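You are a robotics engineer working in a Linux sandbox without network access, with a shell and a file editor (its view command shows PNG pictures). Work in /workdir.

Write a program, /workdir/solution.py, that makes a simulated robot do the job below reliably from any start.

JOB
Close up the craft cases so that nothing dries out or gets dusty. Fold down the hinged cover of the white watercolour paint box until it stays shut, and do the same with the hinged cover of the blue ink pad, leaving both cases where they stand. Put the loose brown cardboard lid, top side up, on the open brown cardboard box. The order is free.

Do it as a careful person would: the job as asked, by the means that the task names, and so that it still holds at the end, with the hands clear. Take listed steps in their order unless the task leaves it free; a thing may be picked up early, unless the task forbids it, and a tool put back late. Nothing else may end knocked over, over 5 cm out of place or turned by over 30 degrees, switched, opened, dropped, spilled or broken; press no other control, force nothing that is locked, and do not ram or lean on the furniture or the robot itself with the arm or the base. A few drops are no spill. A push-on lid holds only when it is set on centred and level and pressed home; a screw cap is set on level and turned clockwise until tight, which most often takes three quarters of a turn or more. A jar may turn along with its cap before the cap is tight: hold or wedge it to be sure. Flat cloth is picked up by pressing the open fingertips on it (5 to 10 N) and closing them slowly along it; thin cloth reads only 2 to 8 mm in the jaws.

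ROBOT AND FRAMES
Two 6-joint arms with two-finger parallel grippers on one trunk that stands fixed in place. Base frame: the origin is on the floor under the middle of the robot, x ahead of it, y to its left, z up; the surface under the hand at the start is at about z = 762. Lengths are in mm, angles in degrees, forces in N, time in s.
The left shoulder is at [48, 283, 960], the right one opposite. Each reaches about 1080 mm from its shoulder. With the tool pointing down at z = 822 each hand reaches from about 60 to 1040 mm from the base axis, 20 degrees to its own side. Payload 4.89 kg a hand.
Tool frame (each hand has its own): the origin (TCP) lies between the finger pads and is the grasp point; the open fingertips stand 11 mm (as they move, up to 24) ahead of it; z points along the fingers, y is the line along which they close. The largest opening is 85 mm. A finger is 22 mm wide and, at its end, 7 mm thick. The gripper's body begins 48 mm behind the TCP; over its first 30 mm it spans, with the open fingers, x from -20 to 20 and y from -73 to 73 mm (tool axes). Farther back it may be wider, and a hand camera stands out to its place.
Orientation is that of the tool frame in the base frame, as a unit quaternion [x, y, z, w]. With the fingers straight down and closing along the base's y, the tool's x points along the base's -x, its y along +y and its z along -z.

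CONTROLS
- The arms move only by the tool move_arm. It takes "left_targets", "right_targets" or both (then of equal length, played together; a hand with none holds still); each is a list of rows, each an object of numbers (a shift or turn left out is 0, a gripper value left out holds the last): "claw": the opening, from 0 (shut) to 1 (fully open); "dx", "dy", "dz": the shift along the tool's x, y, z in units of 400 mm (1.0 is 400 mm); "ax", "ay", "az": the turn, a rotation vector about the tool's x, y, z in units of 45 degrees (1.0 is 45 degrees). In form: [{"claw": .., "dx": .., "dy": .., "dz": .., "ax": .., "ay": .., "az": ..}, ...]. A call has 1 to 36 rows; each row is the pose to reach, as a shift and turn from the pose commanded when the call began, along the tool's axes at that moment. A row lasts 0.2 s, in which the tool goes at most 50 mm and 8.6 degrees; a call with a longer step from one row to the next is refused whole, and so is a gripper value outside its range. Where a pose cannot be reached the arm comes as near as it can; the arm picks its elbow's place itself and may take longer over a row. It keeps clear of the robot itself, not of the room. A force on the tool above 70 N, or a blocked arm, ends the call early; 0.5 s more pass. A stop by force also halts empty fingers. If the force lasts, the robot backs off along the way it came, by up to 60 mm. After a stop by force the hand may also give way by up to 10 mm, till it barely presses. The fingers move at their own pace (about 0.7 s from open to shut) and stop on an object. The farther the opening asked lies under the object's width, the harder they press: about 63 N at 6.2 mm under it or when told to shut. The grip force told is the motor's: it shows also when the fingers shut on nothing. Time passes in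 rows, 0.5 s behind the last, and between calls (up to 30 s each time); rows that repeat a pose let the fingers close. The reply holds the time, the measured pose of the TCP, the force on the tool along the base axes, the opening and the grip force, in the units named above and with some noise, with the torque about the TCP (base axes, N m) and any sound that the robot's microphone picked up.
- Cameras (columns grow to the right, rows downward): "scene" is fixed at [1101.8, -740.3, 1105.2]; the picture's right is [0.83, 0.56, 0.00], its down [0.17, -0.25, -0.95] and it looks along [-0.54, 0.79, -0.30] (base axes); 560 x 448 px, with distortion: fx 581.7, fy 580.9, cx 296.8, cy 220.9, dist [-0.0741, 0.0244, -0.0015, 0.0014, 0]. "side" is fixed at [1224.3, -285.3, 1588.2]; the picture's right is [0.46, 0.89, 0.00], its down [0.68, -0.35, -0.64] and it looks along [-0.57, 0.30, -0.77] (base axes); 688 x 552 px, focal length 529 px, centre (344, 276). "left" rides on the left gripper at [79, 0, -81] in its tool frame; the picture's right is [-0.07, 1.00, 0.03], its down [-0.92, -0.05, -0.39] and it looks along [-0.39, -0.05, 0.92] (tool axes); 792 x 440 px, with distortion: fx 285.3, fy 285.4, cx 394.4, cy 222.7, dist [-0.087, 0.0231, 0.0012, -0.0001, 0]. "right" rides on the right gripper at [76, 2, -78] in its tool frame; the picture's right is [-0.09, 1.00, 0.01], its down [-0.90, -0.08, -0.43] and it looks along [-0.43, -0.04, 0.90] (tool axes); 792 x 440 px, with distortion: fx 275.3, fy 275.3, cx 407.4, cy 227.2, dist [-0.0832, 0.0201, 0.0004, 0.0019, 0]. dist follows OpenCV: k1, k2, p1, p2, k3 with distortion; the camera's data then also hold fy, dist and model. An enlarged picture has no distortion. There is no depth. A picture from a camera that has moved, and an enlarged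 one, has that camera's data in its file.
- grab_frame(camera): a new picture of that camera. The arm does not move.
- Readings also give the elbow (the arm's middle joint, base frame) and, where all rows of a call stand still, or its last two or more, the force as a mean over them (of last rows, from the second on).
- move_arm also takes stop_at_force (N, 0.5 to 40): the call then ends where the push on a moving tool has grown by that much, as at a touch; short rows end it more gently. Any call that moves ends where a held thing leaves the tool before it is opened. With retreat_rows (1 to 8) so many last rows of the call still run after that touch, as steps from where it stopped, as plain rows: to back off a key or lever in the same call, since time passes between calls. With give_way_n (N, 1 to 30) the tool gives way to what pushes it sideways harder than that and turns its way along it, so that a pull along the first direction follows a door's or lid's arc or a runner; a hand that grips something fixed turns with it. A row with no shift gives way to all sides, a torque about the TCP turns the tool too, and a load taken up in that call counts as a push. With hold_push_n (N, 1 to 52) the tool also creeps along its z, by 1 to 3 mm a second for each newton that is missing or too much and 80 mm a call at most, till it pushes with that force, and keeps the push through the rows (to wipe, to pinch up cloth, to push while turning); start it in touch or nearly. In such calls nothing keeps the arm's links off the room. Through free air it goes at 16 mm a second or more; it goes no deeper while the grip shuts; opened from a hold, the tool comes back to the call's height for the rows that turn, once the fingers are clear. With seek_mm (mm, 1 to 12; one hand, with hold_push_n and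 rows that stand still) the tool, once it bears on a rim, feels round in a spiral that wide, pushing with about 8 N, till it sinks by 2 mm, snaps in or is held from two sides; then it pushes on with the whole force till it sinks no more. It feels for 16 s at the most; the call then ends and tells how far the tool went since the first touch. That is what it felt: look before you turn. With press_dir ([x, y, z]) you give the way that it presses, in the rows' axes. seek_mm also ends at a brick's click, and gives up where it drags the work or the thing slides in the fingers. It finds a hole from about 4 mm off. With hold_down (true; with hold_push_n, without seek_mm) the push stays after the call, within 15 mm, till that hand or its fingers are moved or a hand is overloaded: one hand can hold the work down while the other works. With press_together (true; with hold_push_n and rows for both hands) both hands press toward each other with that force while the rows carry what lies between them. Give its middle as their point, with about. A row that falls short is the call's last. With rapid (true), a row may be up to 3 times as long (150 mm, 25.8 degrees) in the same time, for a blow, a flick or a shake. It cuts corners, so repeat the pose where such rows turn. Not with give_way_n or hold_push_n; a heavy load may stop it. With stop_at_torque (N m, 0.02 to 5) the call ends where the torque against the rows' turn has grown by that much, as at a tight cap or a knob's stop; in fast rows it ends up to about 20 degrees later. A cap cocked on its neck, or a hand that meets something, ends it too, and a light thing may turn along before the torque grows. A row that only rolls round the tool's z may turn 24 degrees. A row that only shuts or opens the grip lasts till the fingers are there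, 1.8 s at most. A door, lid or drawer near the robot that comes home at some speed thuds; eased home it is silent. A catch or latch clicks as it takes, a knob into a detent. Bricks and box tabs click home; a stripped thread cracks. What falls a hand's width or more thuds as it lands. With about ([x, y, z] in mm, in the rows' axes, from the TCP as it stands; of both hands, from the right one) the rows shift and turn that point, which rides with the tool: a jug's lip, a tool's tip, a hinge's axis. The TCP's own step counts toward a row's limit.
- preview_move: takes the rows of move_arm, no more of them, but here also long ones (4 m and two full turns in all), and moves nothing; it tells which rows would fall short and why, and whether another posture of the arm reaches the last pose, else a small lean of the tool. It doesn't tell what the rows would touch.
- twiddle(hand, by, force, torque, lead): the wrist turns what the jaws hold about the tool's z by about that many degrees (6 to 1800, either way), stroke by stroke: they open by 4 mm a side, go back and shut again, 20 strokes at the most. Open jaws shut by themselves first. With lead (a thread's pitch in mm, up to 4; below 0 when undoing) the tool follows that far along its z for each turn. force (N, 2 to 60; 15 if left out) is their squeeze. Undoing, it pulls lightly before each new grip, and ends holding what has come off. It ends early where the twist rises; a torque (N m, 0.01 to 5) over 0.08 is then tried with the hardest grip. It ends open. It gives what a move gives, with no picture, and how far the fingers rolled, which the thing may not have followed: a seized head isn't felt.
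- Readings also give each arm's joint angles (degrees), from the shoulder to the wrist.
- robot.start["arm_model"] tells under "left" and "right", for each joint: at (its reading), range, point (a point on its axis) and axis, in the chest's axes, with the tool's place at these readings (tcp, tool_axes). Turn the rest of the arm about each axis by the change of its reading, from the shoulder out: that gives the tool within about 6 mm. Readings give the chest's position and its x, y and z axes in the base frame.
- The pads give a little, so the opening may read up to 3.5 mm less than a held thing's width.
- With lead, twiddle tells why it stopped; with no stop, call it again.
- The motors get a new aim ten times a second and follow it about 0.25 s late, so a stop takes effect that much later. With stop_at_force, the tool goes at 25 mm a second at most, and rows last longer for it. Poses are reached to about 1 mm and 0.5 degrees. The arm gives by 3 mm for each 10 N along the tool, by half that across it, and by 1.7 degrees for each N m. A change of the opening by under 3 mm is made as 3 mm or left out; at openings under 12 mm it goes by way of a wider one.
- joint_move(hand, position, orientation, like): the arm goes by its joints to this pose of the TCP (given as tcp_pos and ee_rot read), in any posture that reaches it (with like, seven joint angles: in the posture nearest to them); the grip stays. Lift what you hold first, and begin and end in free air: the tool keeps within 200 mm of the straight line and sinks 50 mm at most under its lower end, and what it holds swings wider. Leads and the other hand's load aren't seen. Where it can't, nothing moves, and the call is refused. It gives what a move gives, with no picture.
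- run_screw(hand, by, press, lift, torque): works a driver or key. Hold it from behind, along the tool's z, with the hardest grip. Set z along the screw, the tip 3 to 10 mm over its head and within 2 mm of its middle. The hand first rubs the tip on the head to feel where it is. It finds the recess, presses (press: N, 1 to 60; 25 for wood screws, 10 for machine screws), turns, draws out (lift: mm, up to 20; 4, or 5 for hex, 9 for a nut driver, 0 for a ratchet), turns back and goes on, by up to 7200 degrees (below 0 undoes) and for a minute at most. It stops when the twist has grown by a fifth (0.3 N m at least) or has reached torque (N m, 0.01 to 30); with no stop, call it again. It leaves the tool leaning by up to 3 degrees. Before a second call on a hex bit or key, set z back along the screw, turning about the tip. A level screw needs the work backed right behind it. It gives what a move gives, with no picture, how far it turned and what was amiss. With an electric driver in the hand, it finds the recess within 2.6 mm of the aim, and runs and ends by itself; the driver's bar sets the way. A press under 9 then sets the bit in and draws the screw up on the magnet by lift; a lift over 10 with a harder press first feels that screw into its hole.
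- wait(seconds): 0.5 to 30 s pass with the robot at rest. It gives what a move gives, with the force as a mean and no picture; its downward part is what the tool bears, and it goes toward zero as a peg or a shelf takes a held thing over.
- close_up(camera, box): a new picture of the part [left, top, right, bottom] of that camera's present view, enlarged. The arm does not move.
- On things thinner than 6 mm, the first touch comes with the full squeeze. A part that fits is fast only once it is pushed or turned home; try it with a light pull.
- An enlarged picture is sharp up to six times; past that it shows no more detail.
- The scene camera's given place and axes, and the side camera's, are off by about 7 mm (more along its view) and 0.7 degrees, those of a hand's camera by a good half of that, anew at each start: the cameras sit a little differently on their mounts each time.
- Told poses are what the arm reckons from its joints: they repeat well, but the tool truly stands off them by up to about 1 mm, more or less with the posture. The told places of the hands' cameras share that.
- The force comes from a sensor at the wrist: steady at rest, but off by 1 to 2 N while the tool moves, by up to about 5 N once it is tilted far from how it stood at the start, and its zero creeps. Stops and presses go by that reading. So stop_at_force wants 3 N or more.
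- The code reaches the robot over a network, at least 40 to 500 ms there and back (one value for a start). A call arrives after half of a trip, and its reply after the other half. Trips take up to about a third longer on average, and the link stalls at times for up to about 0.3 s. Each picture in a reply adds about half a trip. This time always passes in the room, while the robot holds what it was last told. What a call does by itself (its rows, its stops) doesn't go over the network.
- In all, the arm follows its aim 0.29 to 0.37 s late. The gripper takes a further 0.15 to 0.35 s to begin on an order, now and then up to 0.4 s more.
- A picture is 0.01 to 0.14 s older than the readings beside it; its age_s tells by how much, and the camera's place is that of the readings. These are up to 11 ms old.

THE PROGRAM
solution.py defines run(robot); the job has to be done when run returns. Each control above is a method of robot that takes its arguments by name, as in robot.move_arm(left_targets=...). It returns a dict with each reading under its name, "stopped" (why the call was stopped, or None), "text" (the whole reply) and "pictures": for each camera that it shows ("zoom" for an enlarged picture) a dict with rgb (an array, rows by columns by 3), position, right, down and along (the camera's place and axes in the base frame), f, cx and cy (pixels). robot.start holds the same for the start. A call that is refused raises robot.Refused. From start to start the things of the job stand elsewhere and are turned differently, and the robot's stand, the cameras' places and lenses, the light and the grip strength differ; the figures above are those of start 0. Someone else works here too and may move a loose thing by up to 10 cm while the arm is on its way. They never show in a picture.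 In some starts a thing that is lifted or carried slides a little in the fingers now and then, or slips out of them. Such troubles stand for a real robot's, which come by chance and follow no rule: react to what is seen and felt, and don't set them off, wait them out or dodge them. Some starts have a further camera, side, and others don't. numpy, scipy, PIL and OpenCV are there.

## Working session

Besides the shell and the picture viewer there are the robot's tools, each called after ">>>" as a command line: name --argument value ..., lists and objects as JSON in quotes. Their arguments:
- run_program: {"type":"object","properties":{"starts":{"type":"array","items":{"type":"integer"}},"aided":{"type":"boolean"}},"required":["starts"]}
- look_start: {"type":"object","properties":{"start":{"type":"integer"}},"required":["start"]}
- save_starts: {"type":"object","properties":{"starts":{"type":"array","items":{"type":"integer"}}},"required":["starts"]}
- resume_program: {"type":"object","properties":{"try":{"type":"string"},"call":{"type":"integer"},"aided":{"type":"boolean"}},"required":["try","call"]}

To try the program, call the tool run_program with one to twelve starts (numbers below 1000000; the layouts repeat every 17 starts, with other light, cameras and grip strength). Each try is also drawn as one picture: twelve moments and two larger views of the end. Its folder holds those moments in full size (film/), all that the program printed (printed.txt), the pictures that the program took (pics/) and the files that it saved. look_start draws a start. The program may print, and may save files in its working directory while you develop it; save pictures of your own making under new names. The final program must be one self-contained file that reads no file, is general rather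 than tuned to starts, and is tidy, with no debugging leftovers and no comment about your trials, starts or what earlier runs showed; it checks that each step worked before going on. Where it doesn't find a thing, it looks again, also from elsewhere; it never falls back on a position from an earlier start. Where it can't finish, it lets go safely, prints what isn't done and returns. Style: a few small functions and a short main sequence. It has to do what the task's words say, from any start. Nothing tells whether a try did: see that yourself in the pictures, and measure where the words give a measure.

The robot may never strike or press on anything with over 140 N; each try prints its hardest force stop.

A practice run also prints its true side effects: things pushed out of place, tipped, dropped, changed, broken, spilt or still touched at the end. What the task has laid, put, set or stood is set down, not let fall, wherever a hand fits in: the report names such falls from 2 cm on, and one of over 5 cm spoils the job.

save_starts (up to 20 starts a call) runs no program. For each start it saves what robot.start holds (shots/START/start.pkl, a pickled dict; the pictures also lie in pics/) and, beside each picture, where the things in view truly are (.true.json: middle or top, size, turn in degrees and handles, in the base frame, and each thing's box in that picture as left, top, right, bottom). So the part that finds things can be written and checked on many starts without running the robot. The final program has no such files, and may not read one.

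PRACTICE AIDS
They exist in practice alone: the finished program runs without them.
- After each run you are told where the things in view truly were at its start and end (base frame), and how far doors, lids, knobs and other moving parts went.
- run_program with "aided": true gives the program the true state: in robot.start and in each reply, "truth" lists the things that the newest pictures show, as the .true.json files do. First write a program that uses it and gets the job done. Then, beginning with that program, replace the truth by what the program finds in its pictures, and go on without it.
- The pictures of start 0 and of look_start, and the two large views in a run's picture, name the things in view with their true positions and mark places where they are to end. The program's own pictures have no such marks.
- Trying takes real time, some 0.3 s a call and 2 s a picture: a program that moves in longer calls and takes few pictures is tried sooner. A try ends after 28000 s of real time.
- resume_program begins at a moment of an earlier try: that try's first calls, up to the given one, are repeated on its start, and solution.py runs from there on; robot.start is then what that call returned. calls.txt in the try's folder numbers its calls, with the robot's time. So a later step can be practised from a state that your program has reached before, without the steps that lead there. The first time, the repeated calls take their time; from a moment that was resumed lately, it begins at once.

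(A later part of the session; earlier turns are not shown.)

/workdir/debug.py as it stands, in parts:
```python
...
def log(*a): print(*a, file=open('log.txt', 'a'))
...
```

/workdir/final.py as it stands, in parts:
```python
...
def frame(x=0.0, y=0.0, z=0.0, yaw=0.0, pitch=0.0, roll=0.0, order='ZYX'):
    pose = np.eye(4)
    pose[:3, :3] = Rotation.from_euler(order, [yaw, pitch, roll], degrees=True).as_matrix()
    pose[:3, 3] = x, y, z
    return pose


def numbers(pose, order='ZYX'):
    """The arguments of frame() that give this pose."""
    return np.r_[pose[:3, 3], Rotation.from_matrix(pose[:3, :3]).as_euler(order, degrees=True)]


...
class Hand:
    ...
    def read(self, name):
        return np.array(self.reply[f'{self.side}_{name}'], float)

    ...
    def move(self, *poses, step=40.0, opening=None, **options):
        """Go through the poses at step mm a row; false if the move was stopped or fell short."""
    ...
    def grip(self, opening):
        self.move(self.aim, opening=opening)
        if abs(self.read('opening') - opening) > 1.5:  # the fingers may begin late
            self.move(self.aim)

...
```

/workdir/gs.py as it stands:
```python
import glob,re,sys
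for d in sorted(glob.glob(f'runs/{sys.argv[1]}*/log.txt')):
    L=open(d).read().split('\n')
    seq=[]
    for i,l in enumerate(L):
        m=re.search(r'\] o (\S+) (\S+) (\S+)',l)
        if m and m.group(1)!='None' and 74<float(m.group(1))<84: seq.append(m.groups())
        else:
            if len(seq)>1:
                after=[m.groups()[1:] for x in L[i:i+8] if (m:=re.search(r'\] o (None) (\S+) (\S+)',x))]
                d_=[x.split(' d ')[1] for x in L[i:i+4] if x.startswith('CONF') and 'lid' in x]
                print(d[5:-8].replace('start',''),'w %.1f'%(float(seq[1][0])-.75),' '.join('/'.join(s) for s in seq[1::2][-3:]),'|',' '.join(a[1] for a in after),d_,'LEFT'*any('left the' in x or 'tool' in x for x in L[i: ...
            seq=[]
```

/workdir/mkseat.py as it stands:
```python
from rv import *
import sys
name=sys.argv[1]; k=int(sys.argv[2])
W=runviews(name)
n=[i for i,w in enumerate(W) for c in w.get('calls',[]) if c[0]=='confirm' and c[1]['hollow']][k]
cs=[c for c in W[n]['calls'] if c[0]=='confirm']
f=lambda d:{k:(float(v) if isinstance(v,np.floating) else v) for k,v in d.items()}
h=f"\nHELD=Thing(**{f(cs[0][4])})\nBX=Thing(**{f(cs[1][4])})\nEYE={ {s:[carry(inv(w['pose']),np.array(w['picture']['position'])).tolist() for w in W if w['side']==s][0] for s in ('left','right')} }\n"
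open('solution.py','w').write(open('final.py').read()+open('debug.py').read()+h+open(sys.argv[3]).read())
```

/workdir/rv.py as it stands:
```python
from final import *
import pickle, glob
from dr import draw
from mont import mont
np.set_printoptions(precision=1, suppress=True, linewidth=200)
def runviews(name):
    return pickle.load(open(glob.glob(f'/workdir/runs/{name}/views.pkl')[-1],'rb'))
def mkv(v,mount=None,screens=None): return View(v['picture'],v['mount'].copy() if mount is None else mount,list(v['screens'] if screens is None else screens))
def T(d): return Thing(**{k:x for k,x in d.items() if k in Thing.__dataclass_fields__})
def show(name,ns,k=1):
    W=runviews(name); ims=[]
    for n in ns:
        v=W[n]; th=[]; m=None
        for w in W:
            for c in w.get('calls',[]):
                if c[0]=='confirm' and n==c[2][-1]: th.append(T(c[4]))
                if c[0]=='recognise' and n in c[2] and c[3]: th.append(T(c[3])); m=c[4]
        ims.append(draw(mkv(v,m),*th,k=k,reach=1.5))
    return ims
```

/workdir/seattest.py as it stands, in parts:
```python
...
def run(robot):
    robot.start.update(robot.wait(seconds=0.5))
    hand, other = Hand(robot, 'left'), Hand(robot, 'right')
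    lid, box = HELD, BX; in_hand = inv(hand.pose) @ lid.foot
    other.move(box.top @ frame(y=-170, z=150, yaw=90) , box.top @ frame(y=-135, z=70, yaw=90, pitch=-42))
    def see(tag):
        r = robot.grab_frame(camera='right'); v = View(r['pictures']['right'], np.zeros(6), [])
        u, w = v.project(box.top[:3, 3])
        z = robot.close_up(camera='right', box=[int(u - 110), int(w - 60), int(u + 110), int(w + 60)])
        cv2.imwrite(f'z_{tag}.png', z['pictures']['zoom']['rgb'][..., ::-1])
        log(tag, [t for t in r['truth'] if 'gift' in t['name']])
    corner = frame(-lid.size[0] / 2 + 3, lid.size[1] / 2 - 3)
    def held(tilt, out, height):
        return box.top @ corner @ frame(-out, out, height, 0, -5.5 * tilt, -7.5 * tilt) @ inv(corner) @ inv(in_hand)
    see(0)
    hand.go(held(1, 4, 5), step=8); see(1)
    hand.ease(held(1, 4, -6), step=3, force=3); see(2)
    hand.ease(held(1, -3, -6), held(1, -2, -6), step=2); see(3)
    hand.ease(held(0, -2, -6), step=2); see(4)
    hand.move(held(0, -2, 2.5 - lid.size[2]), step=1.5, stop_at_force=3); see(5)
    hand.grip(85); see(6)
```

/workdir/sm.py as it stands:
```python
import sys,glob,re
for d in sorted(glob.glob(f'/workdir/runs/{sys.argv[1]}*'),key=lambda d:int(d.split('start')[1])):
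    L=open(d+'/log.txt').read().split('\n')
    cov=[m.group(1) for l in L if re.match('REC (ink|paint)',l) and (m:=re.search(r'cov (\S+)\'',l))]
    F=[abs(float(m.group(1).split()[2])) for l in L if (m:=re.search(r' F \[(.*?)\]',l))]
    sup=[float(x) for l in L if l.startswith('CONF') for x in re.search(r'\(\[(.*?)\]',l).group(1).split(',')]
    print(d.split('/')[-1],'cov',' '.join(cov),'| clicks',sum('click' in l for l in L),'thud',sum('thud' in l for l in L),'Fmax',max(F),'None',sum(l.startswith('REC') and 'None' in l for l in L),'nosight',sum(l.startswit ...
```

```bash
cd /workdir; python sm.py 040; python gs.py 040; cat > ll.sh <<'E'
grep -n "" runs/$1/log.txt | sed -n '/REC cardboard lid/,$p' | awk '!(/ o [0-9]+\.[0-9]+ [0-9]/)' | sed 's/err \[[^]]*\] //' | cut -c1-190
E
sh ll.sh 040_start3400
```

```text
040_start3400 cov 101.7 4.9 -0.2 101.7 3.9 -0.2 | clicks 2 thud 0 Fmax 46.9 None 0 nosight 0 lidREC 4 reach 0 minsup [0.0, 0.68]
040_start3401 cov 101.8 2.6 -0.8 100.9 4.1 0.5 | clicks 2 thud 0 Fmax 14.5 None 0 nosight 0 lidREC 2 reach 0 minsup [0.66, 0.77]
040_3400 w 78.1 77.64/78.5/0.1 77.39/77.9/1.1 77.14/77.9/0.9 | 0.4 0.2 0.1 0.1 0.2 0.7 ['[-0.   0.  -0.   0.   0.1 -0.1]'] 
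040_3400 w 81.2 80.72/81.3/0.0 80.47/81.3/0.0 80.22/80.9/0.0 | 1.9 1.4 1.2 2.4 2.3 1.8 ['[-0.  -0.   0.1 -0.  -0.   0. ]'] LEFT
040_3401 w 77.7 77.71/78.4/0.0 77.46/77.6/1.5 77.21/78.0/0.1 | 0.7 0.7 0.8 0.3 1.5 1.3 ['[-0.   0.   0.  -0.   0.  -0.1]'] LEFT
90:REC cardboard lid [27, 28, 29] ('ard lid (810.3,427.5,763.1) yaw -82.9 pr 0.1,0.3 sc 0.995 cov 0.0', [0.86, 0.85, 0.87]) [ 0.6 -0.4  1.7 -0.  -0.1 -0.1] 3.5
92:SIGHT cardboard box [30] [(820, 55, -10)]
95:REC cardboard box [30, 31, 32] ('ard box (819.8,57.7,763.2) yaw -8.3 pr 0.0,0.0 sc 0.995 cov 0.0', [0.87, 0.68, 0.85]) [ 0.6 -0.4  1.7 -0.  -0.1 -0.1] 2.0
97:CONF 33 ard lid (810.2,427.8,763.0) yaw -82.9 pr 0.1,0.3 sc 0.995 cov 0.0 ([0.85], [60]) d [-0.4  0.  -0.1 -0.  -0.   0. ]
98:   mv l 301.1 [809.9 427.6 801.5 -83.   -0.    0.3] F [0.9 0.  0. ] o None 85.3 0.0   
99:CONF 34 ard lid (810.2,427.8,763.0) yaw -82.9 pr 0.1,0.3 sc 0.995 cov 0.0 ([0.85, 0.0], [60, 60]) d [-0.  0.  0. -0. -0.  0.]
101:   mv l 305.2 [809.3 427.5 851.1 -83.   -0.    0.3] F [ 0.6 -1.  -0.8] o None 85.3 0.0   
102:   mv l 306.9 [809.9 427.5 952.2 -83.    0.    0. ] F [ 0.5  0.  -0.4] o None 85.3 0.1   
104:SIGHT cardboard lid [35] [(848, 472, -85)]
107:REC cardboard lid [35, 36, 37] ('ard lid (852.9,472.3,762.4) yaw -83.6 pr -0.0,0.2 sc 1.000 cov 0.0', [0.85, 0.83, 0.88]) [ 0.8 -0.3  1.8 -0.  -0.1 -0.1] 3.6
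109:SIGHT cardboard box [38] [(820, 58, -10)]
112:REC cardboard box [38, 39, 40] ('ard box (819.7,57.6,762.3) yaw -8.3 pr 0.0,0.0 sc 1.000 cov 0.0', [0.84, 0.7, 0.82]) [ 0.8 -0.3  1.8 -0.  -0.1 -0.1] 2.0
114:CONF 41 ard lid (852.6,472.5,762.4) yaw -83.6 pr -0.0,0.2 sc 1.000 cov 0.0 ([0.85], [60]) d [-0.2 -0.3 -0.   0.   0.   0. ]
115:   mv l 346.0 [853.4 471.9 800.2 -83.5  -0.2   0.3] F [ 0.5 -0.4 -0.2] o None 85.3 0.0   
116:CONF 42 ard lid (852.7,472.4,762.2) yaw -83.6 pr -0.0,0.2 sc 1.000 cov 0.0 ([0.85, 0.81], [60, 60]) d [ 0.1  0.  -0.2  0.   0.   0. ]
117:   mv l 349.0 [852.6 472.7 779.8 -83.5  -0.2   0.3] F [ 1.1 -0.2  0.9] o None 85.3 0.0   
118:CONF 43 ard lid (852.7,472.2,761.9) yaw -83.6 pr -0.0,0.2 sc 1.002 cov 0.0 ([0.85, 0.82, 0.8], [60, 60, 25]) d [ 0.2 -0.  -0.3 -0.  -0.  -0. ]
135:   mv l 382.7 [852.6 472.7 826.9 -83.5  -0.2   0.3] F [ 0.2 -0.5 -0.2] o None 77.9 0.4   
136:   mv l 387.2 [858.1  51.8 826.   -8.1   0.3   0.3] F [ 1.  -0.6 -0.3] o None 77.9 0.2   
137:CONF 44 ard lid (858.7,52.0,808.3) yaw -8.3 pr 0.2,0.1 sc 1.001 cov 0.0 ([0.72], [67]) d [-0.   0.  -0.   0.   0.1 -0.1]
138:CONF 44 ard box (820.5,57.1,760.4) yaw -8.5 pr 0.0,0.0 sc 1.001 cov 0.0 ([0.87], [34]) d [ 0.8 -0.4 -1.9 -0.2  0.   0. ]
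139:   mv l 391.1 [814.2  64.3 832.1  -8.4  -5.3  -7.2] F [ 1.  -1.5 -0.6] o None 77.9 0.1   
140:   mv l 393.0 [813.8  64.2 820.8  -8.4  -5.3  -7.2] F [ 0.  -1.2  0.2] o None 77.9 0.1   
141:   mv l 396.7 [821.6  54.1 811.5  -8.4   0.    0.2] F [ 0.1 -0.2  0. ] o None 77.9 0.2   
142:   mv l 398.7 [821.7  54.8 804.7  -8.4   0.    0.2] F [ 0.  -0.7  0.9] o None 77.9 0.7   
144:   mv l 402.5 [821.4  54.8 854.6  -8.4   0.    0.2] F [ 0.8 -0.3  0. ] o None 84.7 0.1   
145:   mv l 404.1 [821.5  54.7 951.2  -8.4   0.    0.2] F [ 0.4 -0.5  0. ] o None 84.7 0.1   
147:SIGHT cardboard lid [45] [(822, 53, -10)]
150:REC cardboard lid [45, 46, 47] ('ard lid (821.9,55.1,796.0) yaw -8.8 pr -7.3,-0.2 sc 1.001 cov 0.0', [0.89, 0.9, 0.88]) [ 0.7  0.4  2.  -0.  -0.2  0.1] 3.7
152:CONF 48 ard lid (821.7,55.0,796.2) yaw -8.9 pr -7.3,-0.2 sc 1.002 cov 0.0 ([0.89], [60]) d [-0.1 -0.1  0.2 -0.1  0.  -0. ]
153:   mv l 430.1 [816.5  56.  834.   -8.9  -7.2  -0.4] F [ 0.1 -0.8  0.6] o None 84.7 0.1   
154:CONF 49 ard lid (821.8,55.0,796.0) yaw -8.9 pr -7.3,-0.2 sc 1.003 cov 0.0 ([0.89, 0.9], [60, 60]) d [ 0.1 -0.  -0.2  0.  -0.   0. ]
155:   mv l 433.1 [820.1  55.4 814.2  -9.1  -7.2  -0.4] F [ 0.8 -0.4  1. ] o None 84.7 0.0   
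156:CONF 50 ard lid (821.8,55.0,796.0) yaw -8.9 pr -7.3,-0.2 sc 1.003 cov 0.0 ([0.88, 0.9, 0.89], [60, 60, 26]) d [-0. -0.  0. -0.  0. -0.]
158:   mv l 436.4 [820.   55.4 814.2  -9.1  -7.   -0.4] F [ 0.9 -0.7  1.2] o None 84.7 0.1   
176:   mv l 470.6 [819.7  55.3 833.9  -9.   -7.6  -0.2] F [ 0.1 -0.7 -0.1] o None 77.9 1.9   
177:   mv l 472.1 [859.9  51.9 827.   -8.1   0.3  -0. ] F [ 0.2 -1.1  0.1] o None 77.9 1.4   
178:CONF 51 ard lid (858.9,52.2,808.8) yaw -8.1 pr 0.4,0.1 sc 0.999 cov 0.0 ([0.68], [68]) d [-0.  -0.   0.1 -0.  -0.   0. ]
179:CONF 51 ard box (825.3,54.5,760.7) yaw -9.0 pr 0.0,0.0 sc 0.999 cov 0.0 ([0.93], [56]) d [ 6.  -2.3 -1.6 -0.7  0.   0. ]
180:   mv l 476.0 [820.8  61.5 833.1  -8.9  -5.2  -7.5] F [ 0.8 -1.4  0. ] o None 77.9 1.2   
181:   mv l 477.8 [820.7  61.8 822.4  -8.8  -5.6  -7.4] F [ 1.  -0.9  0.8] o None 77.9 2.4   
182:   mv l 481.5 [827.9  51.6 812.4  -9.3   0.2  -0.2] F [ 0.4 -0.9  0.4] o None 77.9 2.3   
183:   mv l 483.8 [827.6  51.8 807.4  -9.3   0.2  -0.2] F [ 0.8 -0.5  0. ] o None 77.9 1.8 : the force on the tool changed by as much  
185:   mv l 487.8 [827.8  51.6 857.6  -9.3   0.2  -0.2] F [ 0.5 -1.   0.1] o None 85.3 0.0   
186:   mv l 489.4 [827.6  51.2 952.4  -9.3  -0.3   0. ] F [ 1.  -1.2  0.4] o None 85.3 0.1   
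188:SIGHT cardboard lid [52] [(830, 52, -10)]
191:REC cardboard lid [52, 53, 54] ('ard lid (827.7,52.2,790.6) yaw -9.5 pr -0.1,-0.1 sc 1.000 cov 0.0', [0.9, 0.88, 0.89]) [ 0.6  0.   2.2 -0.  -0.1  0.1] 3.9
192:   mv l 509.2 [ 782.9   -6.1  925.5 -113.2   15.     8.4] F [ 0.4 -1.   0.5] o None 85.3 0.1   
193:   mv l 511.1 [ 782.3   -5.9  951.9 -113.5    0.4    0.1] F [ 0.9 -0.3 -0.3] o None 85.3 0.1   
```

```bash
cd /workdir && python - <<'E'
s=open('seattest.py').read()
i=s.index('    other.move')
s=s[:i]+'''    rng = np.random.default_rng(1)
    def tr(n):
        t = [t for t in hand.reply['truth'] if t['name'] == n]
        if t: LAST[n] = t[0]
        return LAST[n]
    P = lambda t: frame(*t['centre'], t['yaw'])
    hand.move(hand.aim); t0 = _time.time()
    for rep in range(REPS):
      for name, (o, tilt, out0, depth, out1, out2, dz) in VARIANTS.items():
        L, B = tr('gift box lid'), tr('gift box')
        foot = P(L) @ frame(z=-8); in_hand = inv(hand.pose) @ foot
        err = rng.normal(0, ERR, 3)
        top = P(B) @ frame(err[0], err[1], 20 + dz, err[2] / 2); corner = frame(-51, 36)
        def held(t, out, height):
            return top @ corner @ frame(-out, out, height, 0, -5.5 * t, -7.5 * t) @ inv(corner) @ inv(in_hand)
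        hand.move(held(tilt, out0, 5), step=8)
        hand.move(held(tilt, out0, depth), step=3, stop_at_force=3)
        hand.move(held(tilt, out1, depth), held(tilt, out2, depth), held(0, out2, depth), step=2, stop_at_force=4)
        hand.move(held(0, out2, -13.5), step=1.5, stop_at_force=3); f = hand.read('finger_force')
        hand.grip(85)
        L2, B2 = tr('gift box lid'), tr('gift box')
        log('RES', name, 'tilt0', L['tilt'], 'err', err, 'tilt', L2['tilt'], 'dz', L2['centre'][2] - B2['centre'][2], 'box moved', numbers(inv(P(B)) @ P(B2))[[0, 1, 3]], 'f', f, round(_time.time() - t0))
        names = list(VARIANTS); o = VARIANTS[names[(names.index(name) + 1) % len(names)]][0]
        ok = L2['tilt'] < 2 and L2['centre'][2] - B2['centre'][2] < 18
        rel = numbers(inv(P(B2)) @ P(L2)); lean = frame()
        if not ok: lean = frame(pitch=np.sign(rel[0]) * L2['tilt']) if abs(rel[0]) > abs(rel[1]) else frame(roll=-np.sign(rel[1]) * L2['tilt'])
        hand.move(P(L2) @ lean @ frame(z=10), step=3, opening=o + 4); hand.grip(o)
        if ok and norm(np.array(B2['centre'][:2]) - [800, 70]) > 15: hand.move(frame(800, 70, L2['centre'][2] + 10, -8), step=2)
        hand.move(frame(z=22) @ hand.aim, frame(z=26) @ hand.aim @ inv(lean), step=8)
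    hand.move(frame(z=-24) @ hand.aim, step=3, stop_at_force=3); hand.grip(85)
LAST = {}
'''
open('seattest4.py','w').write(s)
E
cat seattest4.py > st.py; cat >> st.py <<'E'
REPS, ERR = 7, 0.4
VARIANTS = {'cur_low': (77.1, 1, 4, -6, -3, -2, -2.5), 'cur': (77.1, 1, 4, -6, -3, -2, 0), 'tight_low': (76.7, 1, 4, -6, -3, -2, -2.5), 'short_low': (77.1, 1, 4, -6, -1, -0.5, -2.5), 'straight': (77.1, 0, 0, -6, 0, 0, -2.5)}
E
python mkseat.py 035_start3400 0 st.py
```

```text
(no output)
```

>>> resume_program --try "035_start3400" --call 126 --aided true

```text
start 3400: the program ran to its end; ended at 927 s after 288 calls; force stops 0; side effects: the hand isn't clear of box lid; picture: runs/041_start3400/film.png
truly, at the start (base frame, mm): gift box lid middle [810.0, 427.0, 770.0], turned -83.0 degrees; gift box middle [818.0, 57.0, 782.0], turned -8.0 degrees; ink pad lid middle [832.0, -368.0, 805.0], turned to 100.2 degrees (shut 0.0, open 180.0); paint box lid middle [850.0, -119.0, 803.0], turned to 100.5 degrees (shut 0.0, open 180.0); ink pad middle [786.0, -364.0, 769.0], turned -95.0 degrees; paper circle middle [926.0, -526.0, 763.0], its own corners [[908.0, -506.0, 763.0], [905.0, -544.0, 763.0], [943.0, -547.0, 763.0], [946.0, -509.0, 763.0]], 100% lying open; glue cap middle [997.0, -452.0, 836.0], turned -95.0 degrees; paint box middle [806.0, -115.0, 768.0], turned -95.0 degrees; glue stick middle [997.0, -452.0, 805.0], turned -95.0 degrees
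truly, at the end (base frame, mm): gift box lid middle [806.0, 63.0, 798.0], turned -8.0 degrees; gift box middle [806.0, 63.0, 782.0], turned -9.0 degrees; ink pad lid middle [787.0, -364.0, 776.0], turned to -0.0 degrees (shut 0.0, open 180.0); paint box lid middle [809.0, -115.0, 776.0], turned to -0.0 degrees (shut 0.0, open 180.0); paint box middle [811.0, -115.0, 768.0], turned -95.0 degrees; pen cap middle [959.0, 229.0, 768.0], turned -176.0 degrees; peg's sprung half middle [1037.0, 210.0, 774.0], turned to -0.0 degrees (shut 0.0, open 14.0); felt pen middle [955.0, 283.0, 769.0], turned -176.0 degrees; clothes peg middle [1041.0, 216.0, 767.0], turned -123.0 degrees; paper strip middle [1084.0, 21.0, 763.0], its own corners [[1232.0, -3.0, 764.0], [944.0, 70.0, 765.0], [937.0, 44.0, 764.0], [1224.0, -28.0, 764.0]], 100% lying open; paper strip middle [1088.0, 30.0, 763.0], its own corners [[1237.0, 28.0, 765.0], [941.0, 55.0, 763.0], [939.0, 29.0, 764.0], [1235.0, 7.0, 765.0]], 100% lying open; paper strip middle [1088.0, 95.0, 763.0], its own corners [[1234.0, 113.0, 764.0], [939.0, 99.0, 764.0], [941.0, 73.0, 765.0], [1238.0, 86.0, 763.0]], 100% lying open; paper strip middle [1093.0, 84.0, 763.0], its own corners [[1242.0, 81.0, 764.0], [946.0, 110.0, 764.0], [944.0, 84.0, 764.0], [1240.0, 58.0, 763.0]], 100% lying open; folded paper strip middle [1029.0, -116.0, 766.0], its own corners [[920.0, -134.0, 763.0], [1074.0, -126.0, 765.0], [1108.0, -95.0, 766.0], [921.0, -106.0, 763.0]], 94% lying open; paper strip middle [1091.0, 58.0, 763.0], its own corners [[1240.0, 57.0, 764.0], [944.0, 83.0, 764.0], [942.0, 58.0, 763.0], [1237.0, 31.0, 763.0]], 100% lying open; paper strip middle [1089.0, 112.0, 763.0], its own corners [[1232.0, 149.0, 764.0], [943.0, 102.0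, 763.0], [947.0, 76.0, 763.0], [1236.0, 123.0, 763.0]], 100% lying open
truly, parts that move: ink pad lid turns from 0 (shut) to 180 (open) degrees: 100.2 at the start, -0 to 100.2 on the way, -0 at the end; paint box lid turns from 0 (shut) to 180 (open) degrees: 100.5 at the start, -0 to 100.5 on the way, -0 at the end; peg's sprung half turns from 0 (shut) to 14 (open) degrees: -0 at the start, -0 to -0 on the way, -0 at the end
```

```bash
cd /workdir; grep RES runs/041_start3400/log.txt | sort -s -k2,2 | cut -c1-200
```

```text
RES cur tilt0 0 err [-0.5  0.4  0.2] tilt 0 dz 16.0 box moved [ 1.1 -0.9 -0. ] f 1.8 39
RES cur tilt0 0 err [-0.3 -0.1  0. ] tilt 0 dz 16.0 box moved [ 0.3 -2.  -0. ] f 2.0 132
RES cur tilt0 0 err [0.8 0.3 0.3] tilt 0 dz 16.0 box moved [ 2.3 -1.7 -0. ] f 0.5 227
RES cur tilt0 0 err [0.2 0.4 0.1] tilt 7 dz 22.0 box moved [ 3.1 -0.6 -0. ] f 0.6 317
RES cur tilt0 0 err [-0.4  0.1 -0.2] tilt 0 dz 16.0 box moved [ 1.3 -1.8 -0. ] f 2.8 415
RES cur tilt0 0 err [-0.  -0.2  0.3] tilt 0 dz 16.0 box moved [ 1.3 -1.8 -0. ] f 0.8 506
RES cur tilt0 0 err [-0.1  0.4 -0.9] tilt 0 dz 16.0 box moved [ 1.1 -0.9 -1. ] f 1.6 604
RES cur_low tilt0 0 err [0.1 0.3 0.1] tilt 0 dz 16.0 box moved [ 1.1 -0.9 -0. ] f 0.3 13
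RES cur_low tilt0 0 err [ 0.2  0.  -0.1] tilt 0 dz 16.0 box moved [ 2.3 -1.7 -0. ] f 1.7 112
RES cur_low tilt0 0 err [ 0.8 -0.4 -0.2] tilt 0 dz 16.0 box moved [ 3.4 -2.6 -0. ] f 1.0 206
RES cur_low tilt0 0 err [ 0.   0.  -0.2] tilt 0 dz 16.0 box moved [ 2.4 -2.7 -0. ] f 1.7 297
RES cur_low tilt0 0 err [ 0.   0.1 -0.4] tilt 0 dz 16.0 box moved [ 1.3 -1.8 -0. ] f 1.0 395
RES cur_low tilt0 0 err [ 0.4 -0.1 -0.6] tilt 0 dz 16.0 box moved [ 2.3 -1.7 -0. ] f 1.7 487
RES cur_low tilt0 0 err [ 0.4  0.1 -0. ] tilt 0 dz 16.0 box moved [ 2.3 -1.7 -1. ] f 1.7 585
RES short_low tilt0 0 err [0.1 0.  0.2] tilt 0 dz 16.0 box moved [ 0.  0. -0.] f 1.2 76
RES short_low tilt0 0 err [-1.1 -0.8 -0.1] tilt 0 dz 16.0 box moved [ 0.1 -1.  -0. ] f 1.5 170
RES short_low tilt0 0 err [ 0.  -0.5 -0.3] tilt 0 dz 16.0 box moved [ 0.  0. -0.] f 1.4 265
RES short_low tilt0 0 err [ 0.4 -0.4  0.4] tilt 0 dz 16.0 box moved [ 0.  0. -0.] f 1.6 359
RES short_low tilt0 0 err [ 0.1  0.5 -0.1] tilt 0 dz 16.0 box moved [ 0.  0. -0.] f 1.7 453
RES short_low tilt0 0 err [ 0.4  0.3 -0.3] tilt 0 dz 16.0 box moved [ 1.   0.1 -0. ] f 1.4 549
RES short_low tilt0 0 err [ 0.1 -0.3  0.3] tilt 0 dz 16.0 box moved [ 0.  0. -0.] f 1.4 644
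RES straight tilt0 0 err [-0.3 -0.1 -0.2] tilt 0 dz 16.0 box moved [ 0.  0. -0.] f 2.1 92
RES straight tilt0 0 err [-0.2  0.1  0.1] tilt 0 dz 16.0 box moved [ 0.  0. -0.] f 2.0 186
RES straight tilt0 0 err [-0.  -0.4 -0. ] tilt 0 dz 16.0 box moved [ 0.  0. -0.] f 0.2 280
RES straight tilt0 0 err [-0.  -0.5 -0.1] tilt 0 dz 16.0 box moved [ 0.  0. -0.] f 1.6 374
RES straight tilt0 0 err [-0.3  0.3  0.1] tilt 0 dz 16.0 box moved [ 0.  0. -0.] f 0.4 467
RES straight tilt0 0 err [-0.   0.2  0.2] tilt 0 dz 16.0 box moved [ 0.  0. -0.] f 0.3 565
RES straight tilt0 0 err [-0.1  0.3  0.5] tilt 0 dz 16.0 box moved [ 0.  0. -0.] f 0.0 659
RES tight_low tilt0 0 err [-0.2  0.2  0.1] tilt 0 dz 16.0 box moved [ 2.3 -1.7 -0. ] f 8.4 58
RES tight_low tilt0 0 err [-0.1  0.5  0.4] tilt 0 dz 16.0 box moved [ 1.3 -1.8 -0. ] f 2.0 151
RES tight_low tilt0 0 err [-0.2 -0.7  0.1] tilt 0 dz 16.0 box moved [ 1.3 -1.8 -0. ] f 1.9 246
RES tight_low tilt0 0 err [-0.3  0.3 -0.2] tilt 0 dz 16.0 box moved [ 2.3 -1.7 -0. ] f 1.4 336
RES tight_low tilt0 0 err [ 0.1  0.3 -0.7] tilt 0 dz 16.0 box moved [ 2.3 -1.7 -0. ] f 1.7 435
RES tight_low tilt0 0 err [ 0.1 -0.7 -0.5] tilt 0 dz 16.0 box moved [ 2.4 -2.7 -0. ] f 1.7 526
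RES tight_low tilt0 0 err [-0.1  0.  -0.6] tilt 0 dz 16.0 box moved [ 1.3 -1.8 -0. ] f 1.8 624
```

```bash
cd /workdir && sed -i 's/^        err = rng.normal(0, ERR, 3)$/        err = np.random.default_rng(rep).normal(0, ERR, 3)/' seattest4.py && cat seattest4.py > st.py; cat >> st.py <<'E'
REPS, ERR = 18, 1.3
VARIANTS = {'cur': (77.2, 1, 4, -6, -3, -2, -1), 'short': (77.2, 1, 3, -6, -1.5, -0.5, -1), 'flat': (77.2, 0.7, 3, -4, -1.5, -0.5, -1)}
E
python mkseat.py 035_start3400 0 st.py
```

```text
(no output)
```

>>> resume_program --try "035_start3400" --call 126 --aided true

```text
start 3400: the program ran to its end; ended at 1257 s after 443 calls; force stops 0; side effects: the hand isn't clear of box lid; picture: runs/042_start3400/film.png
truly, at the start (base frame, mm): gift box lid middle [810.0, 427.0, 770.0], turned -83.0 degrees; gift box middle [818.0, 57.0, 782.0], turned -8.0 degrees; ink pad lid middle [832.0, -368.0, 805.0], turned to 100.2 degrees (shut 0.0, open 180.0); paint box lid middle [850.0, -119.0, 803.0], turned to 100.5 degrees (shut 0.0, open 180.0); ink pad middle [786.0, -364.0, 769.0], turned -95.0 degrees; paper circle middle [926.0, -526.0, 763.0], its own corners [[908.0, -506.0, 763.0], [905.0, -544.0, 763.0], [943.0, -547.0, 763.0], [946.0, -509.0, 763.0]], 100% lying open; glue cap middle [997.0, -452.0, 836.0], turned -95.0 degrees; paint box middle [806.0, -115.0, 768.0], turned -95.0 degrees; glue stick middle [997.0, -452.0, 805.0], turned -95.0 degrees
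truly, at the end (base frame, mm): gift box lid middle [809.0, 64.0, 798.0], turned -10.0 degrees; gift box middle [808.0, 64.0, 782.0], turned -10.0 degrees; ink pad lid middle [787.0, -364.0, 776.0], turned to -0.0 degrees (shut 0.0, open 180.0); paint box lid middle [809.0, -115.0, 776.0], turned to -0.0 degrees (shut 0.0, open 180.0); paint box middle [811.0, -115.0, 768.0], turned -95.0 degrees; pen cap middle [959.0, 229.0, 768.0], turned -176.0 degrees; peg's sprung half middle [1037.0, 210.0, 774.0], turned to -0.0 degrees (shut 0.0, open 14.0); felt pen middle [955.0, 283.0, 769.0], turned -176.0 degrees; clothes peg middle [1041.0, 216.0, 767.0], turned -123.0 degrees; paper strip middle [1084.0, 21.0, 763.0], its own corners [[1232.0, -3.0, 764.0], [944.0, 70.0, 765.0], [937.0, 44.0, 764.0], [1224.0, -28.0, 764.0]], 100% lying open; paper strip middle [1088.0, 30.0, 763.0], its own corners [[1237.0, 28.0, 765.0], [941.0, 55.0, 763.0], [939.0, 29.0, 764.0], [1235.0, 7.0, 765.0]], 100% lying open; paper strip middle [1088.0, 95.0, 763.0], its own corners [[1234.0, 113.0, 764.0], [939.0, 99.0, 764.0], [941.0, 73.0, 765.0], [1238.0, 86.0, 763.0]], 100% lying open; paper strip middle [1093.0, 84.0, 763.0], its own corners [[1242.0, 81.0, 764.0], [946.0, 110.0, 764.0], [944.0, 84.0, 764.0], [1240.0, 58.0, 763.0]], 100% lying open; paper strip middle [1091.0, 58.0, 763.0], its own corners [[1240.0, 57.0, 764.0], [944.0, 83.0, 764.0], [942.0, 58.0, 763.0], [1237.0, 31.0, 763.0]], 100% lying open; folded paper strip middle [1029.0, -116.0, 766.0], its own corners [[920.0, -134.0, 763.0], [1074.0, -126.0, 765.0], [1108.0, -95.0, 766.0], [921.0, -106.0, 763.0]], 94% lying open; paper strip middle [1089.0, 112.0, 763.0], its own corners [[1232.0, 149.0, 764.0], [943.0, 102.0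, 763.0], [947.0, 76.0, 763.0], [1236.0, 123.0, 763.0]], 100% lying open
truly, parts that move: ink pad lid turns from 0 (shut) to 180 (open) degrees: 100.2 at the start, -0 to 100.2 on the way, -0 at the end; paint box lid turns from 0 (shut) to 180 (open) degrees: 100.5 at the start, -0 to 100.5 on the way, -0 at the end; peg's sprung half turns from 0 (shut) to 14 (open) degrees: -0 at the start, -0 to -0 on the way, -0 at the end
```

```bash
cd /workdir; grep RES runs/042_start3400/log.txt | sed 's/RES //; s/box moved//; s/ [0-9]*$//' | cut -c1-200
```

```text
cur tilt0 0 err [ 0.2 -0.2  0.8] tilt 0 dz 16.0  [ 1.3 -1.8 -0. ] f 0.3
short tilt0 0 err [ 0.2 -0.2  0.8] tilt 0 dz 16.0  [0. 0. 1.] f 0.1
flat tilt0 0 err [ 0.2 -0.2  0.8] tilt 0 dz 16.0  [ 0.1 -1.   1. ] f 1.9
cur tilt0 0 err [0.4 1.1 0.4] tilt 0 dz 16.0  [ 2.1 -0.7 -0. ] f 0.8
short tilt0 0 err [0.4 1.1 0.4] tilt 0 dz 16.0  [ 1.   0.1 -0. ] f 0.2
flat tilt0 0 err [0.4 1.1 0.4] tilt 0 dz 16.0  [ 0.  0. -0.] f 1.7
cur tilt0 0 err [ 0.2 -0.7 -0.5] tilt 0 dz 16.0  [ 2.4 -2.7 -0. ] f 1.3
short tilt0 0 err [ 0.2 -0.7 -0.5] tilt 0 dz 16.0  [ 0.2 -1.  -0. ] f 0.4
flat tilt0 0 err [ 0.2 -0.7 -0.5] tilt 0 dz 16.0  [ 0.3 -2.  -0. ] f 0.1
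cur tilt0 0 err [ 2.7 -3.3  0.5] tilt 0 dz 16.0  [ 4.7 -4.3 -0. ] f 1.1
short tilt0 0 err [ 2.7 -3.3  0.5] tilt 0 dz 16.0  [ 2.6 -3.6  1. ] f 1.4
flat tilt0 0 err [ 2.7 -3.3  0.5] tilt 0 dz 16.0  [ 2.5 -3.7 -0. ] f 0.1
cur tilt0 0 err [-0.8 -0.2  2.2] tilt 0 dz 16.0  [ 0.  0. -0.] f 0.0
short tilt0 0 err [-0.8 -0.2  2.2] tilt 0 dz 16.0  [ 0.  0. -0.] f 0.1
flat tilt0 0 err [-0.8 -0.2  2.2] tilt 0 dz 16.0  [0. 0. 1.] f 0.1
cur tilt0 0 err [-1.  -1.7 -0.3] tilt 0 dz 16.0  [ 1.5 -3.8 -0. ] f 0.1
short tilt0 0 err [-1.  -1.7 -0.3] tilt 0 dz 16.0  [ 0.4 -3.  -0. ] f 1.9
flat tilt0 0 err [-1.  -1.7 -0.3] tilt 0 dz 16.0  [ 0.1 -1.  -0. ] f 1.7
cur tilt0 0 err [ 1.4  2.3 -3.3] tilt 10 dz 22.0  [ 3.5 -3.6 -1. ] f 2.4
short tilt0 1 err [ 1.4  2.3 -3.3] tilt 10 dz 22.0  [ 2.1 -0.7 -1. ] f 2.9
flat tilt0 0 err [ 1.4  2.3 -3.3] tilt 0 dz 16.0  [ 0.7  2.1 -2. ] f 1.2
cur tilt0 0 err [ 0.   0.4 -0.4] tilt 0 dz 16.0  [ 2.1 -0.7 -1. ] f 0.1
short tilt0 0 err [ 0.   0.4 -0.4] tilt 0 dz 16.0  [ 1.   0.2 -0. ] f 1.5
flat tilt0 0 err [ 0.   0.4 -0.4] tilt 0 dz 16.0  [ 0.  0. -0.] f 0.5
cur tilt0 0 err [-2.3 -1.7 -1.8] tilt 0 dz 16.0  [ 0.5 -3.  -1. ] f 0.7
short tilt0 0 err [-2.3 -1.7 -1.8] tilt 7 dz 22.0  [ 1.3 -1.8 -1. ] f 0.1
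flat tilt0 0 err [-2.3 -1.7 -1.8] tilt 7 dz 22.0  [ 1.4 -1.8 -1. ] f 1.7
cur tilt0 0 err [-1.   0.3 -2.2] tilt 0 dz 16.0  [ 0.2 -1.  -1. ] f 0.5
short tilt0 0 err [-1.   0.3 -2.2] tilt 0 dz 16.0  [ 0.  0. -1.] f 0.5
flat tilt0 0 err [-1.   0.3 -2.2] tilt 0 dz 16.0  [ 0.  0. -0.] f 0.0
cur tilt0 0 err [-1.4 -0.9 -1. ] tilt 7 dz 22.0  [ 1.6 -3.8 -0. ] f 0.0
short tilt0 7 err [-1.4 -0.9 -1. ] tilt 7 dz 22.0  [ 0. -0. -0.] f 0.0
flat tilt0 0 err [-1.4 -0.9 -1. ] tilt 0 dz 16.0  [ 0.2 -1.  -1. ] f 0.1
cur tilt0 0 err [0.  1.8 1.6] tilt 0 dz 16.0  [ 1.2 -0.8  1. ] f 0.0
short tilt0 0 err [0.  1.8 1.6] tilt 0 dz 16.0  [ 0.8  1.1 -0. ] f 2.2
flat tilt0 0 err [0.  1.8 1.6] tilt 0 dz 16.0  [1.  0.2 1. ] f 2.4
cur tilt0 0 err [-0.   1.4  1. ] tilt 0 dz 16.0  [ 1.1 -0.9 -0. ] f 1.6
short tilt0 0 err [-0.   1.4  1. ] tilt 0 dz 16.0  [-0.1  1.  -0. ] f 0.4
flat tilt0 0 err [-0.   1.4  1. ] tilt 0 dz 16.0  [-0.1  1.  -0. ] f 0.0
cur tilt0 0 err [ 2.4 -4.   1.2] tilt 0 dz 16.0  [ 3.7 -5.6  1. ] f 1.7
short tilt0 0 err [ 2.4 -4.   1.2] tilt 7 dz 22.0  [ 4.5 -4.6  1. ] f 1.3
flat tilt0 0 err [ 2.4 -4.   1.2] tilt 0 dz 16.0  [ 2.3 -3.8  1. ] f 1.4
cur tilt0 0 err [ 0.9 -1.3 -2. ] tilt 0 dz 16.0  [ 2.3 -1.7 -1. ] f 0.2
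short tilt0 0 err [ 0.9 -1.3 -2. ] tilt 0 dz 16.0  [ 1.1 -0.8 -1. ] f 0.0
flat tilt0 0 err [ 0.9 -1.3 -2. ] tilt 0 dz 16.0  [ 2.3 -1.6 -1. ] f 2.0
cur tilt0 0 err [-1.9 -1.2  0.5] tilt 0 dz 16.0  [ 0.6 -2.9 -0. ] f 0.6
short tilt0 0 err [-1.9 -1.2  0.5] tilt 7 dz 22.0  [ 0.4 -2.  -0. ] f 2.0
flat tilt0 0 err [-1.9 -1.2  0.5] tilt 0 dz 16.0  [-0.6 -2.2 -0. ] f 1.6
cur tilt0 0 err [-0.8  0.8  1.4] tilt 0 dz 16.0  [ 1.1 -0.9 -0. ] f 0.0
short tilt0 0 err [-0.8  0.8  1.4] tilt 0 dz 16.0  [ 0.  0. -0.] f 2.4
flat tilt0 0 err [-0.8  0.8  1.4] tilt 0 dz 16.0  [ 0.  0. -0.] f 0.0
cur tilt0 0 err [ 1.4  0.4 -0.7] tilt 0 dz 16.0  [ 3.2 -1.6 -1. ] f 0.1
short tilt0 0 err [ 1.4  0.4 -0.7] tilt 0 dz 16.0  [ 1.   0.2 -0. ] f 2.2
flat tilt0 0 err [ 1.4  0.4 -0.7] tilt 0 dz 16.0  [ 2.   0.3 -1. ] f 0.2
```

```bash
cd /workdir && python - <<'E'
s=open('seattest4.py').read()
s=s.replace("""            return top @ corner @ frame(-out, out, height""","""            ox, oy = np.broadcast_to(out, 2)
            return top @ corner @ frame(-ox, oy, height""")
s=s.replace("held(tilt, out1, depth), held","*[held(tilt, q, depth) for q in out1], held")
open('st.py','w').write(s+'''
REPS, ERR = 27, 1.3
VARIANTS = {'xy': (77.2, 0.8, 3.5, -5, [(3.5, 0.5), (-2, 0.5), (-0.7, 0.5), (-0.7, -2)], -0.7, -1), 'yx': (77.2, 0.8, 3.5, -5, [(3.5, -2), (3.5, -0.7), (-2, -0.7)], -0.7, -1)}
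''')
E
python mkseat.py 035_start3400 0 st.py
```

```text
(no output)
```

>>> resume_program --try "035_start3400" --call 126 --aided true

```text
start 3400: the program ran to its end; ended at 1281 s after 442 calls; force stops 0; side effects: the hand isn't clear of box lid; picture: runs/043_start3400/film.png
truly, at the start (base frame, mm): gift box lid middle [810.0, 427.0, 770.0], turned -83.0 degrees; gift box middle [818.0, 57.0, 782.0], turned -8.0 degrees; ink pad lid middle [832.0, -368.0, 805.0], turned to 100.2 degrees (shut 0.0, open 180.0); paint box lid middle [850.0, -119.0, 803.0], turned to 100.5 degrees (shut 0.0, open 180.0); ink pad middle [786.0, -364.0, 769.0], turned -95.0 degrees; paper circle middle [926.0, -526.0, 763.0], its own corners [[908.0, -506.0, 763.0], [905.0, -544.0, 763.0], [943.0, -547.0, 763.0], [946.0, -509.0, 763.0]], 100% lying open; glue cap middle [997.0, -452.0, 836.0], turned -95.0 degrees; paint box middle [806.0, -115.0, 768.0], turned -95.0 degrees; glue stick middle [997.0, -452.0, 805.0], turned -95.0 degrees
truly, at the end (base frame, mm): gift box lid middle [797.0, 60.0, 804.0], turned -6.0 degrees; gift box middle [801.0, 60.0, 782.0], turned -6.0 degrees; ink pad lid middle [787.0, -364.0, 776.0], turned to -0.0 degrees (shut 0.0, open 180.0); paint box lid middle [809.0, -115.0, 776.0], turned to -0.0 degrees (shut 0.0, open 180.0); paint box middle [811.0, -115.0, 768.0], turned -95.0 degrees; pen cap middle [959.0, 229.0, 768.0], turned -176.0 degrees; felt pen middle [955.0, 283.0, 769.0], turned -176.0 degrees; peg's sprung half middle [1037.0, 210.0, 774.0], turned to -0.0 degrees (shut 0.0, open 14.0); clothes peg middle [1041.0, 216.0, 767.0], turned -123.0 degrees; paper strip middle [1084.0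, 21.0, 763.0], its own corners [[1232.0, -3.0, 764.0], [944.0, 70.0, 765.0], [937.0, 44.0, 764.0], [1224.0, -28.0, 764.0]], 100% lying open; folded paper strip middle [1029.0, -116.0, 766.0], its own corners [[920.0, -134.0, 763.0], [1074.0, -126.0, 765.0], [1108.0, -95.0, 766.0], [921.0, -106.0, 763.0]], 94% lying open; paper strip middle [1088.0, 30.0, 763.0], its own corners [[1237.0, 28.0, 765.0], [941.0, 55.0, 763.0], [939.0, 29.0, 764.0], [1235.0, 7.0, 765.0]], 100% lying open; paper strip middle [1088.0, 95.0, 763.0], its own corners [[1234.0, 113.0, 764.0], [939.0, 99.0, 764.0], [941.0, 73.0, 765.0], [1238.0, 86.0, 763.0]], 100% lying open; paper strip middle [1093.0, 84.0, 763.0], its own corners [[1242.0, 81.0, 764.0], [946.0, 110.0, 764.0], [944.0, 84.0, 764.0], [1240.0, 58.0, 763.0]], 100% lying open; paper strip middle [1091.0, 58.0, 763.0], its own corners [[1240.0, 57.0, 764.0], [944.0, 83.0, 764.0], [942.0, 58.0, 763.0], [1237.0, 31.0, 763.0]], 100% lying open; paper strip middle [1089.0, 112.0, 763.0], its own corners [[1232.0, 149.0, 764.0], [943.0, 102.0, 763.0], [947.0, 76.0, 763.0], [1236.0, 123.0, 763.0]], 100% lying open
truly, parts that move: ink pad lid turns from 0 (shut) to 180 (open) degrees: 100.2 at the start, -0 to 100.2 on the way, -0 at the end; paint box lid turns from 0 (shut) to 180 (open) degrees: 100.5 at the start, -0 to 100.5 on the way, -0 at the end; peg's sprung half turns from 0 (shut) to 14 (open) degrees: -0 at the start, -0 to -0 on the way, -0 at the end
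```

```bash
cd /workdir; grep RES runs/043_start3400/log.txt | sed 's/RES //; s/box moved//; s/ [0-9]*$//' | cut -c1-200
```

```text
xy tilt0 0 err [ 0.2 -0.2  0.8] tilt 7 dz 22.0  [ 5.1 -0.3 -0. ] f 0.1
yx tilt0 1 err [ 0.2 -0.2  0.8] tilt 0 dz 16.0  [ 0. -0. -0.] f 0.1
xy tilt0 0 err [0.4 1.1 0.4] tilt 0 dz 16.0  [ 1.   0.1 -0. ] f 2.1
yx tilt0 0 err [0.4 1.1 0.4] tilt 0 dz 16.0  [1.  0.1 1. ] f 0.8
xy tilt0 0 err [ 0.2 -0.7 -0.5] tilt 7 dz 22.0  [ 2.1 -0.7 -0. ] f 0.0
yx tilt0 0 err [ 0.2 -0.7 -0.5] tilt 0 dz 16.0  [ 0.1 -1.  -0. ] f 0.1
xy tilt0 0 err [ 2.7 -3.3  0.5] tilt 0 dz 16.0  [ 3.6 -4.6 -0. ] f 1.8
yx tilt0 0 err [ 2.7 -3.3  0.5] tilt 0 dz 16.0  [ 4.5 -3.5  1. ] f 1.2
xy tilt0 1 err [-0.8 -0.2  2.2] tilt 0 dz 16.0  [ 0.1 -1.   1. ] f 0.1
yx tilt0 0 err [-0.8 -0.2  2.2] tilt 0 dz 16.0  [ 0.1 -1.  -0. ] f 2.5
xy tilt0 0 err [-1.  -1.7 -0.3] tilt 0 dz 16.0  [ 1.2 -1.9 -0. ] f 1.2
yx tilt0 0 err [-1.  -1.7 -0.3] tilt 0 dz 16.0  [-0.9 -1.1 -0. ] f 0.1
xy tilt0 0 err [ 1.4  2.3 -3.3] tilt 10 dz 22.0  [ 2.   0.2 -0. ] f 2.6
yx tilt0 0 err [ 1.4  2.3 -3.3] tilt 10 dz 22.0  [ 1.1 -0.9 -1. ] f 3.0
xy tilt0 1 err [ 0.   0.4 -0.4] tilt 0 dz 16.0  [ 0.1 -1.  -0. ] f 1.4
yx tilt0 0 err [ 0.   0.4 -0.4] tilt 0 dz 16.0  [ 1.   0.1 -0. ] f 0.3
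xy tilt0 0 err [-2.3 -1.7 -1.8] tilt 0 dz 16.0  [-0.7 -2.1 -1. ] f 1.6
yx tilt0 0 err [-2.3 -1.7 -1.8] tilt 7 dz 22.0  [ 0.3 -2.  -1. ] f 1.1
xy tilt0 0 err [-1.   0.3 -2.2] tilt 0 dz 16.0  [ 0.  0. -1.] f 0.1
yx tilt0 0 err [-1.   0.3 -2.2] tilt 0 dz 16.0  [-0.  0. -1.] f 1.5
xy tilt0 0 err [-1.4 -0.9 -1. ] tilt 0 dz 16.0  [-0.6 -2.2 -0. ] f 1.0
yx tilt0 0 err [-1.4 -0.9 -1. ] tilt 0 dz 16.0  [ 0.1 -1.  -1. ] f 0.2
xy tilt0 0 err [0.  1.8 1.6] tilt 10 dz 22.0  [ 1.   0.2 -0. ] f 3.2
yx tilt0 0 err [0.  1.8 1.6] tilt 0 dz 16.0  [-0.2  1.   1. ] f 1.2
xy tilt0 0 err [-0.   1.4  1. ] tilt 0 dz 16.0  [ 1.   0.1 -0. ] f 1.2
yx tilt0 0 err [-0.   1.4  1. ] tilt 0 dz 16.0  [-0.1  1.   1. ] f 0.0
xy tilt0 0 err [ 2.4 -4.   1.2] tilt 10 dz 22.0  [ 1.2 -1.9  1. ] f 3.5
yx tilt0 0 err [ 2.4 -4.   1.2] tilt 0 dz 16.0  [ 2.5 -4.8  1. ] f 1.5
xy tilt0 0 err [ 0.9 -1.3 -2. ] tilt 0 dz 16.0  [ 1.2 -1.9 -1. ] f 0.1
yx tilt0 0 err [ 0.9 -1.3 -2. ] tilt 0 dz 16.0  [ 1.2 -1.9 -1. ] f 1.4
xy tilt0 0 err [-1.9 -1.2  0.5] tilt 7 dz 22.0  [ 0.2 -2.   1. ] f 2.0
yx tilt0 0 err [-1.9 -1.2  0.5] tilt 8 dz 22.0  [ 6.3 -2.4 -1. ] f 0.1
xy tilt0 8 err [-0.8  0.8  1.4] tilt 8 dz 22.0  [-0.  0. -0.] f 0.1
yx tilt0 1 err [-0.8  0.8  1.4] tilt 0 dz 16.0  [-0.  0. -0.] f 0.0
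xy tilt0 0 err [ 1.4  0.4 -0.7] tilt 0 dz 16.0  [ 2.1 -0.7 -1. ] f 0.1
yx tilt0 0 err [ 1.4  0.4 -0.7] tilt 7 dz 22.0  [ 4.   0.6 -0. ] f 1.9
xy tilt0 0 err [-0.6 -1.5  0.9] tilt 0 dz 16.0  [ 0.3 -2.  -0. ] f 1.0
yx tilt0 0 err [-0.6 -1.5  0.9] tilt 0 dz 16.0  [ 1.4 -2.8  1. ] f 1.9
xy tilt0 0 err [-0.5  1.3  0.5] tilt 0 dz 16.0  [ 0.  0. -0.] f 1.1
yx tilt0 0 err [-0.5  1.3  0.5] tilt 0 dz 16.0  [-0.1  1.  -0. ] f 0.3
xy tilt0 0 err [-0.5  1.6  1.8] tilt 10 dz 22.0  [ 0.2 -2.  -0. ] f 4.0
yx tilt0 0 err [-0.5  1.6  1.8] tilt 0 dz 16.0  [-0.1  1.   1. ] f 1.2
xy tilt0 0 err [ 0.5  2.  -2.3] tilt 0 dz 16.0  [ 0.9  1.1 -1. ] f 0.2
yx tilt0 0 err [ 0.5  2.  -2.3] tilt 10 dz 22.0  [ 1.   0.1 -1. ] f 4.5
xy tilt0 0 err [-1.8 -1.6 -1.7] tilt 0 dz 16.0  [-0.7 -2.1 -1. ] f 1.0
yx tilt0 0 err [-1.8 -1.6 -1.7] tilt 0 dz 16.0  [ 0.2 -1.  -1. ] f 0.0
xy tilt0 0 err [ 0.7  0.3 -0.1] tilt 0 dz 16.0  [ 1.2 -0.8 -0. ] f 1.9
yx tilt0 0 err [ 0.7  0.3 -0.1] tilt 0 dz 16.0  [ 2.2 -0.6 -1. ] f 1.3
xy tilt0 0 err [ 1.8  0.4 -1.5] tilt 0 dz 16.0  [ 2.   0.4 -1. ] f 0.1
yx tilt0 0 err [ 1.8  0.4 -1.5] tilt 0 dz 16.0  [ 3.4 -1.3 -1. ] f 2.2
xy tilt0 0 err [ 0.5 -0.  -0.7] tilt 0 dz 16.0  [ 2.2 -0.5 -0. ] f 1.3
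yx tilt0 0 err [ 0.5 -0.  -0.7] tilt 0 dz 16.0  [ 1.5 -1.7 -1. ] f 0.1
xy tilt0 0 err [-2.5 -3.9  1.5] tilt 7 dz 22.0  [ 0.7 -5.   1. ] f 1.3
yx tilt0 0 err [-2.5 -3.9  1.5] tilt 7 dz 22.0  [ 0.5 -4.   1. ] f 1.1
```

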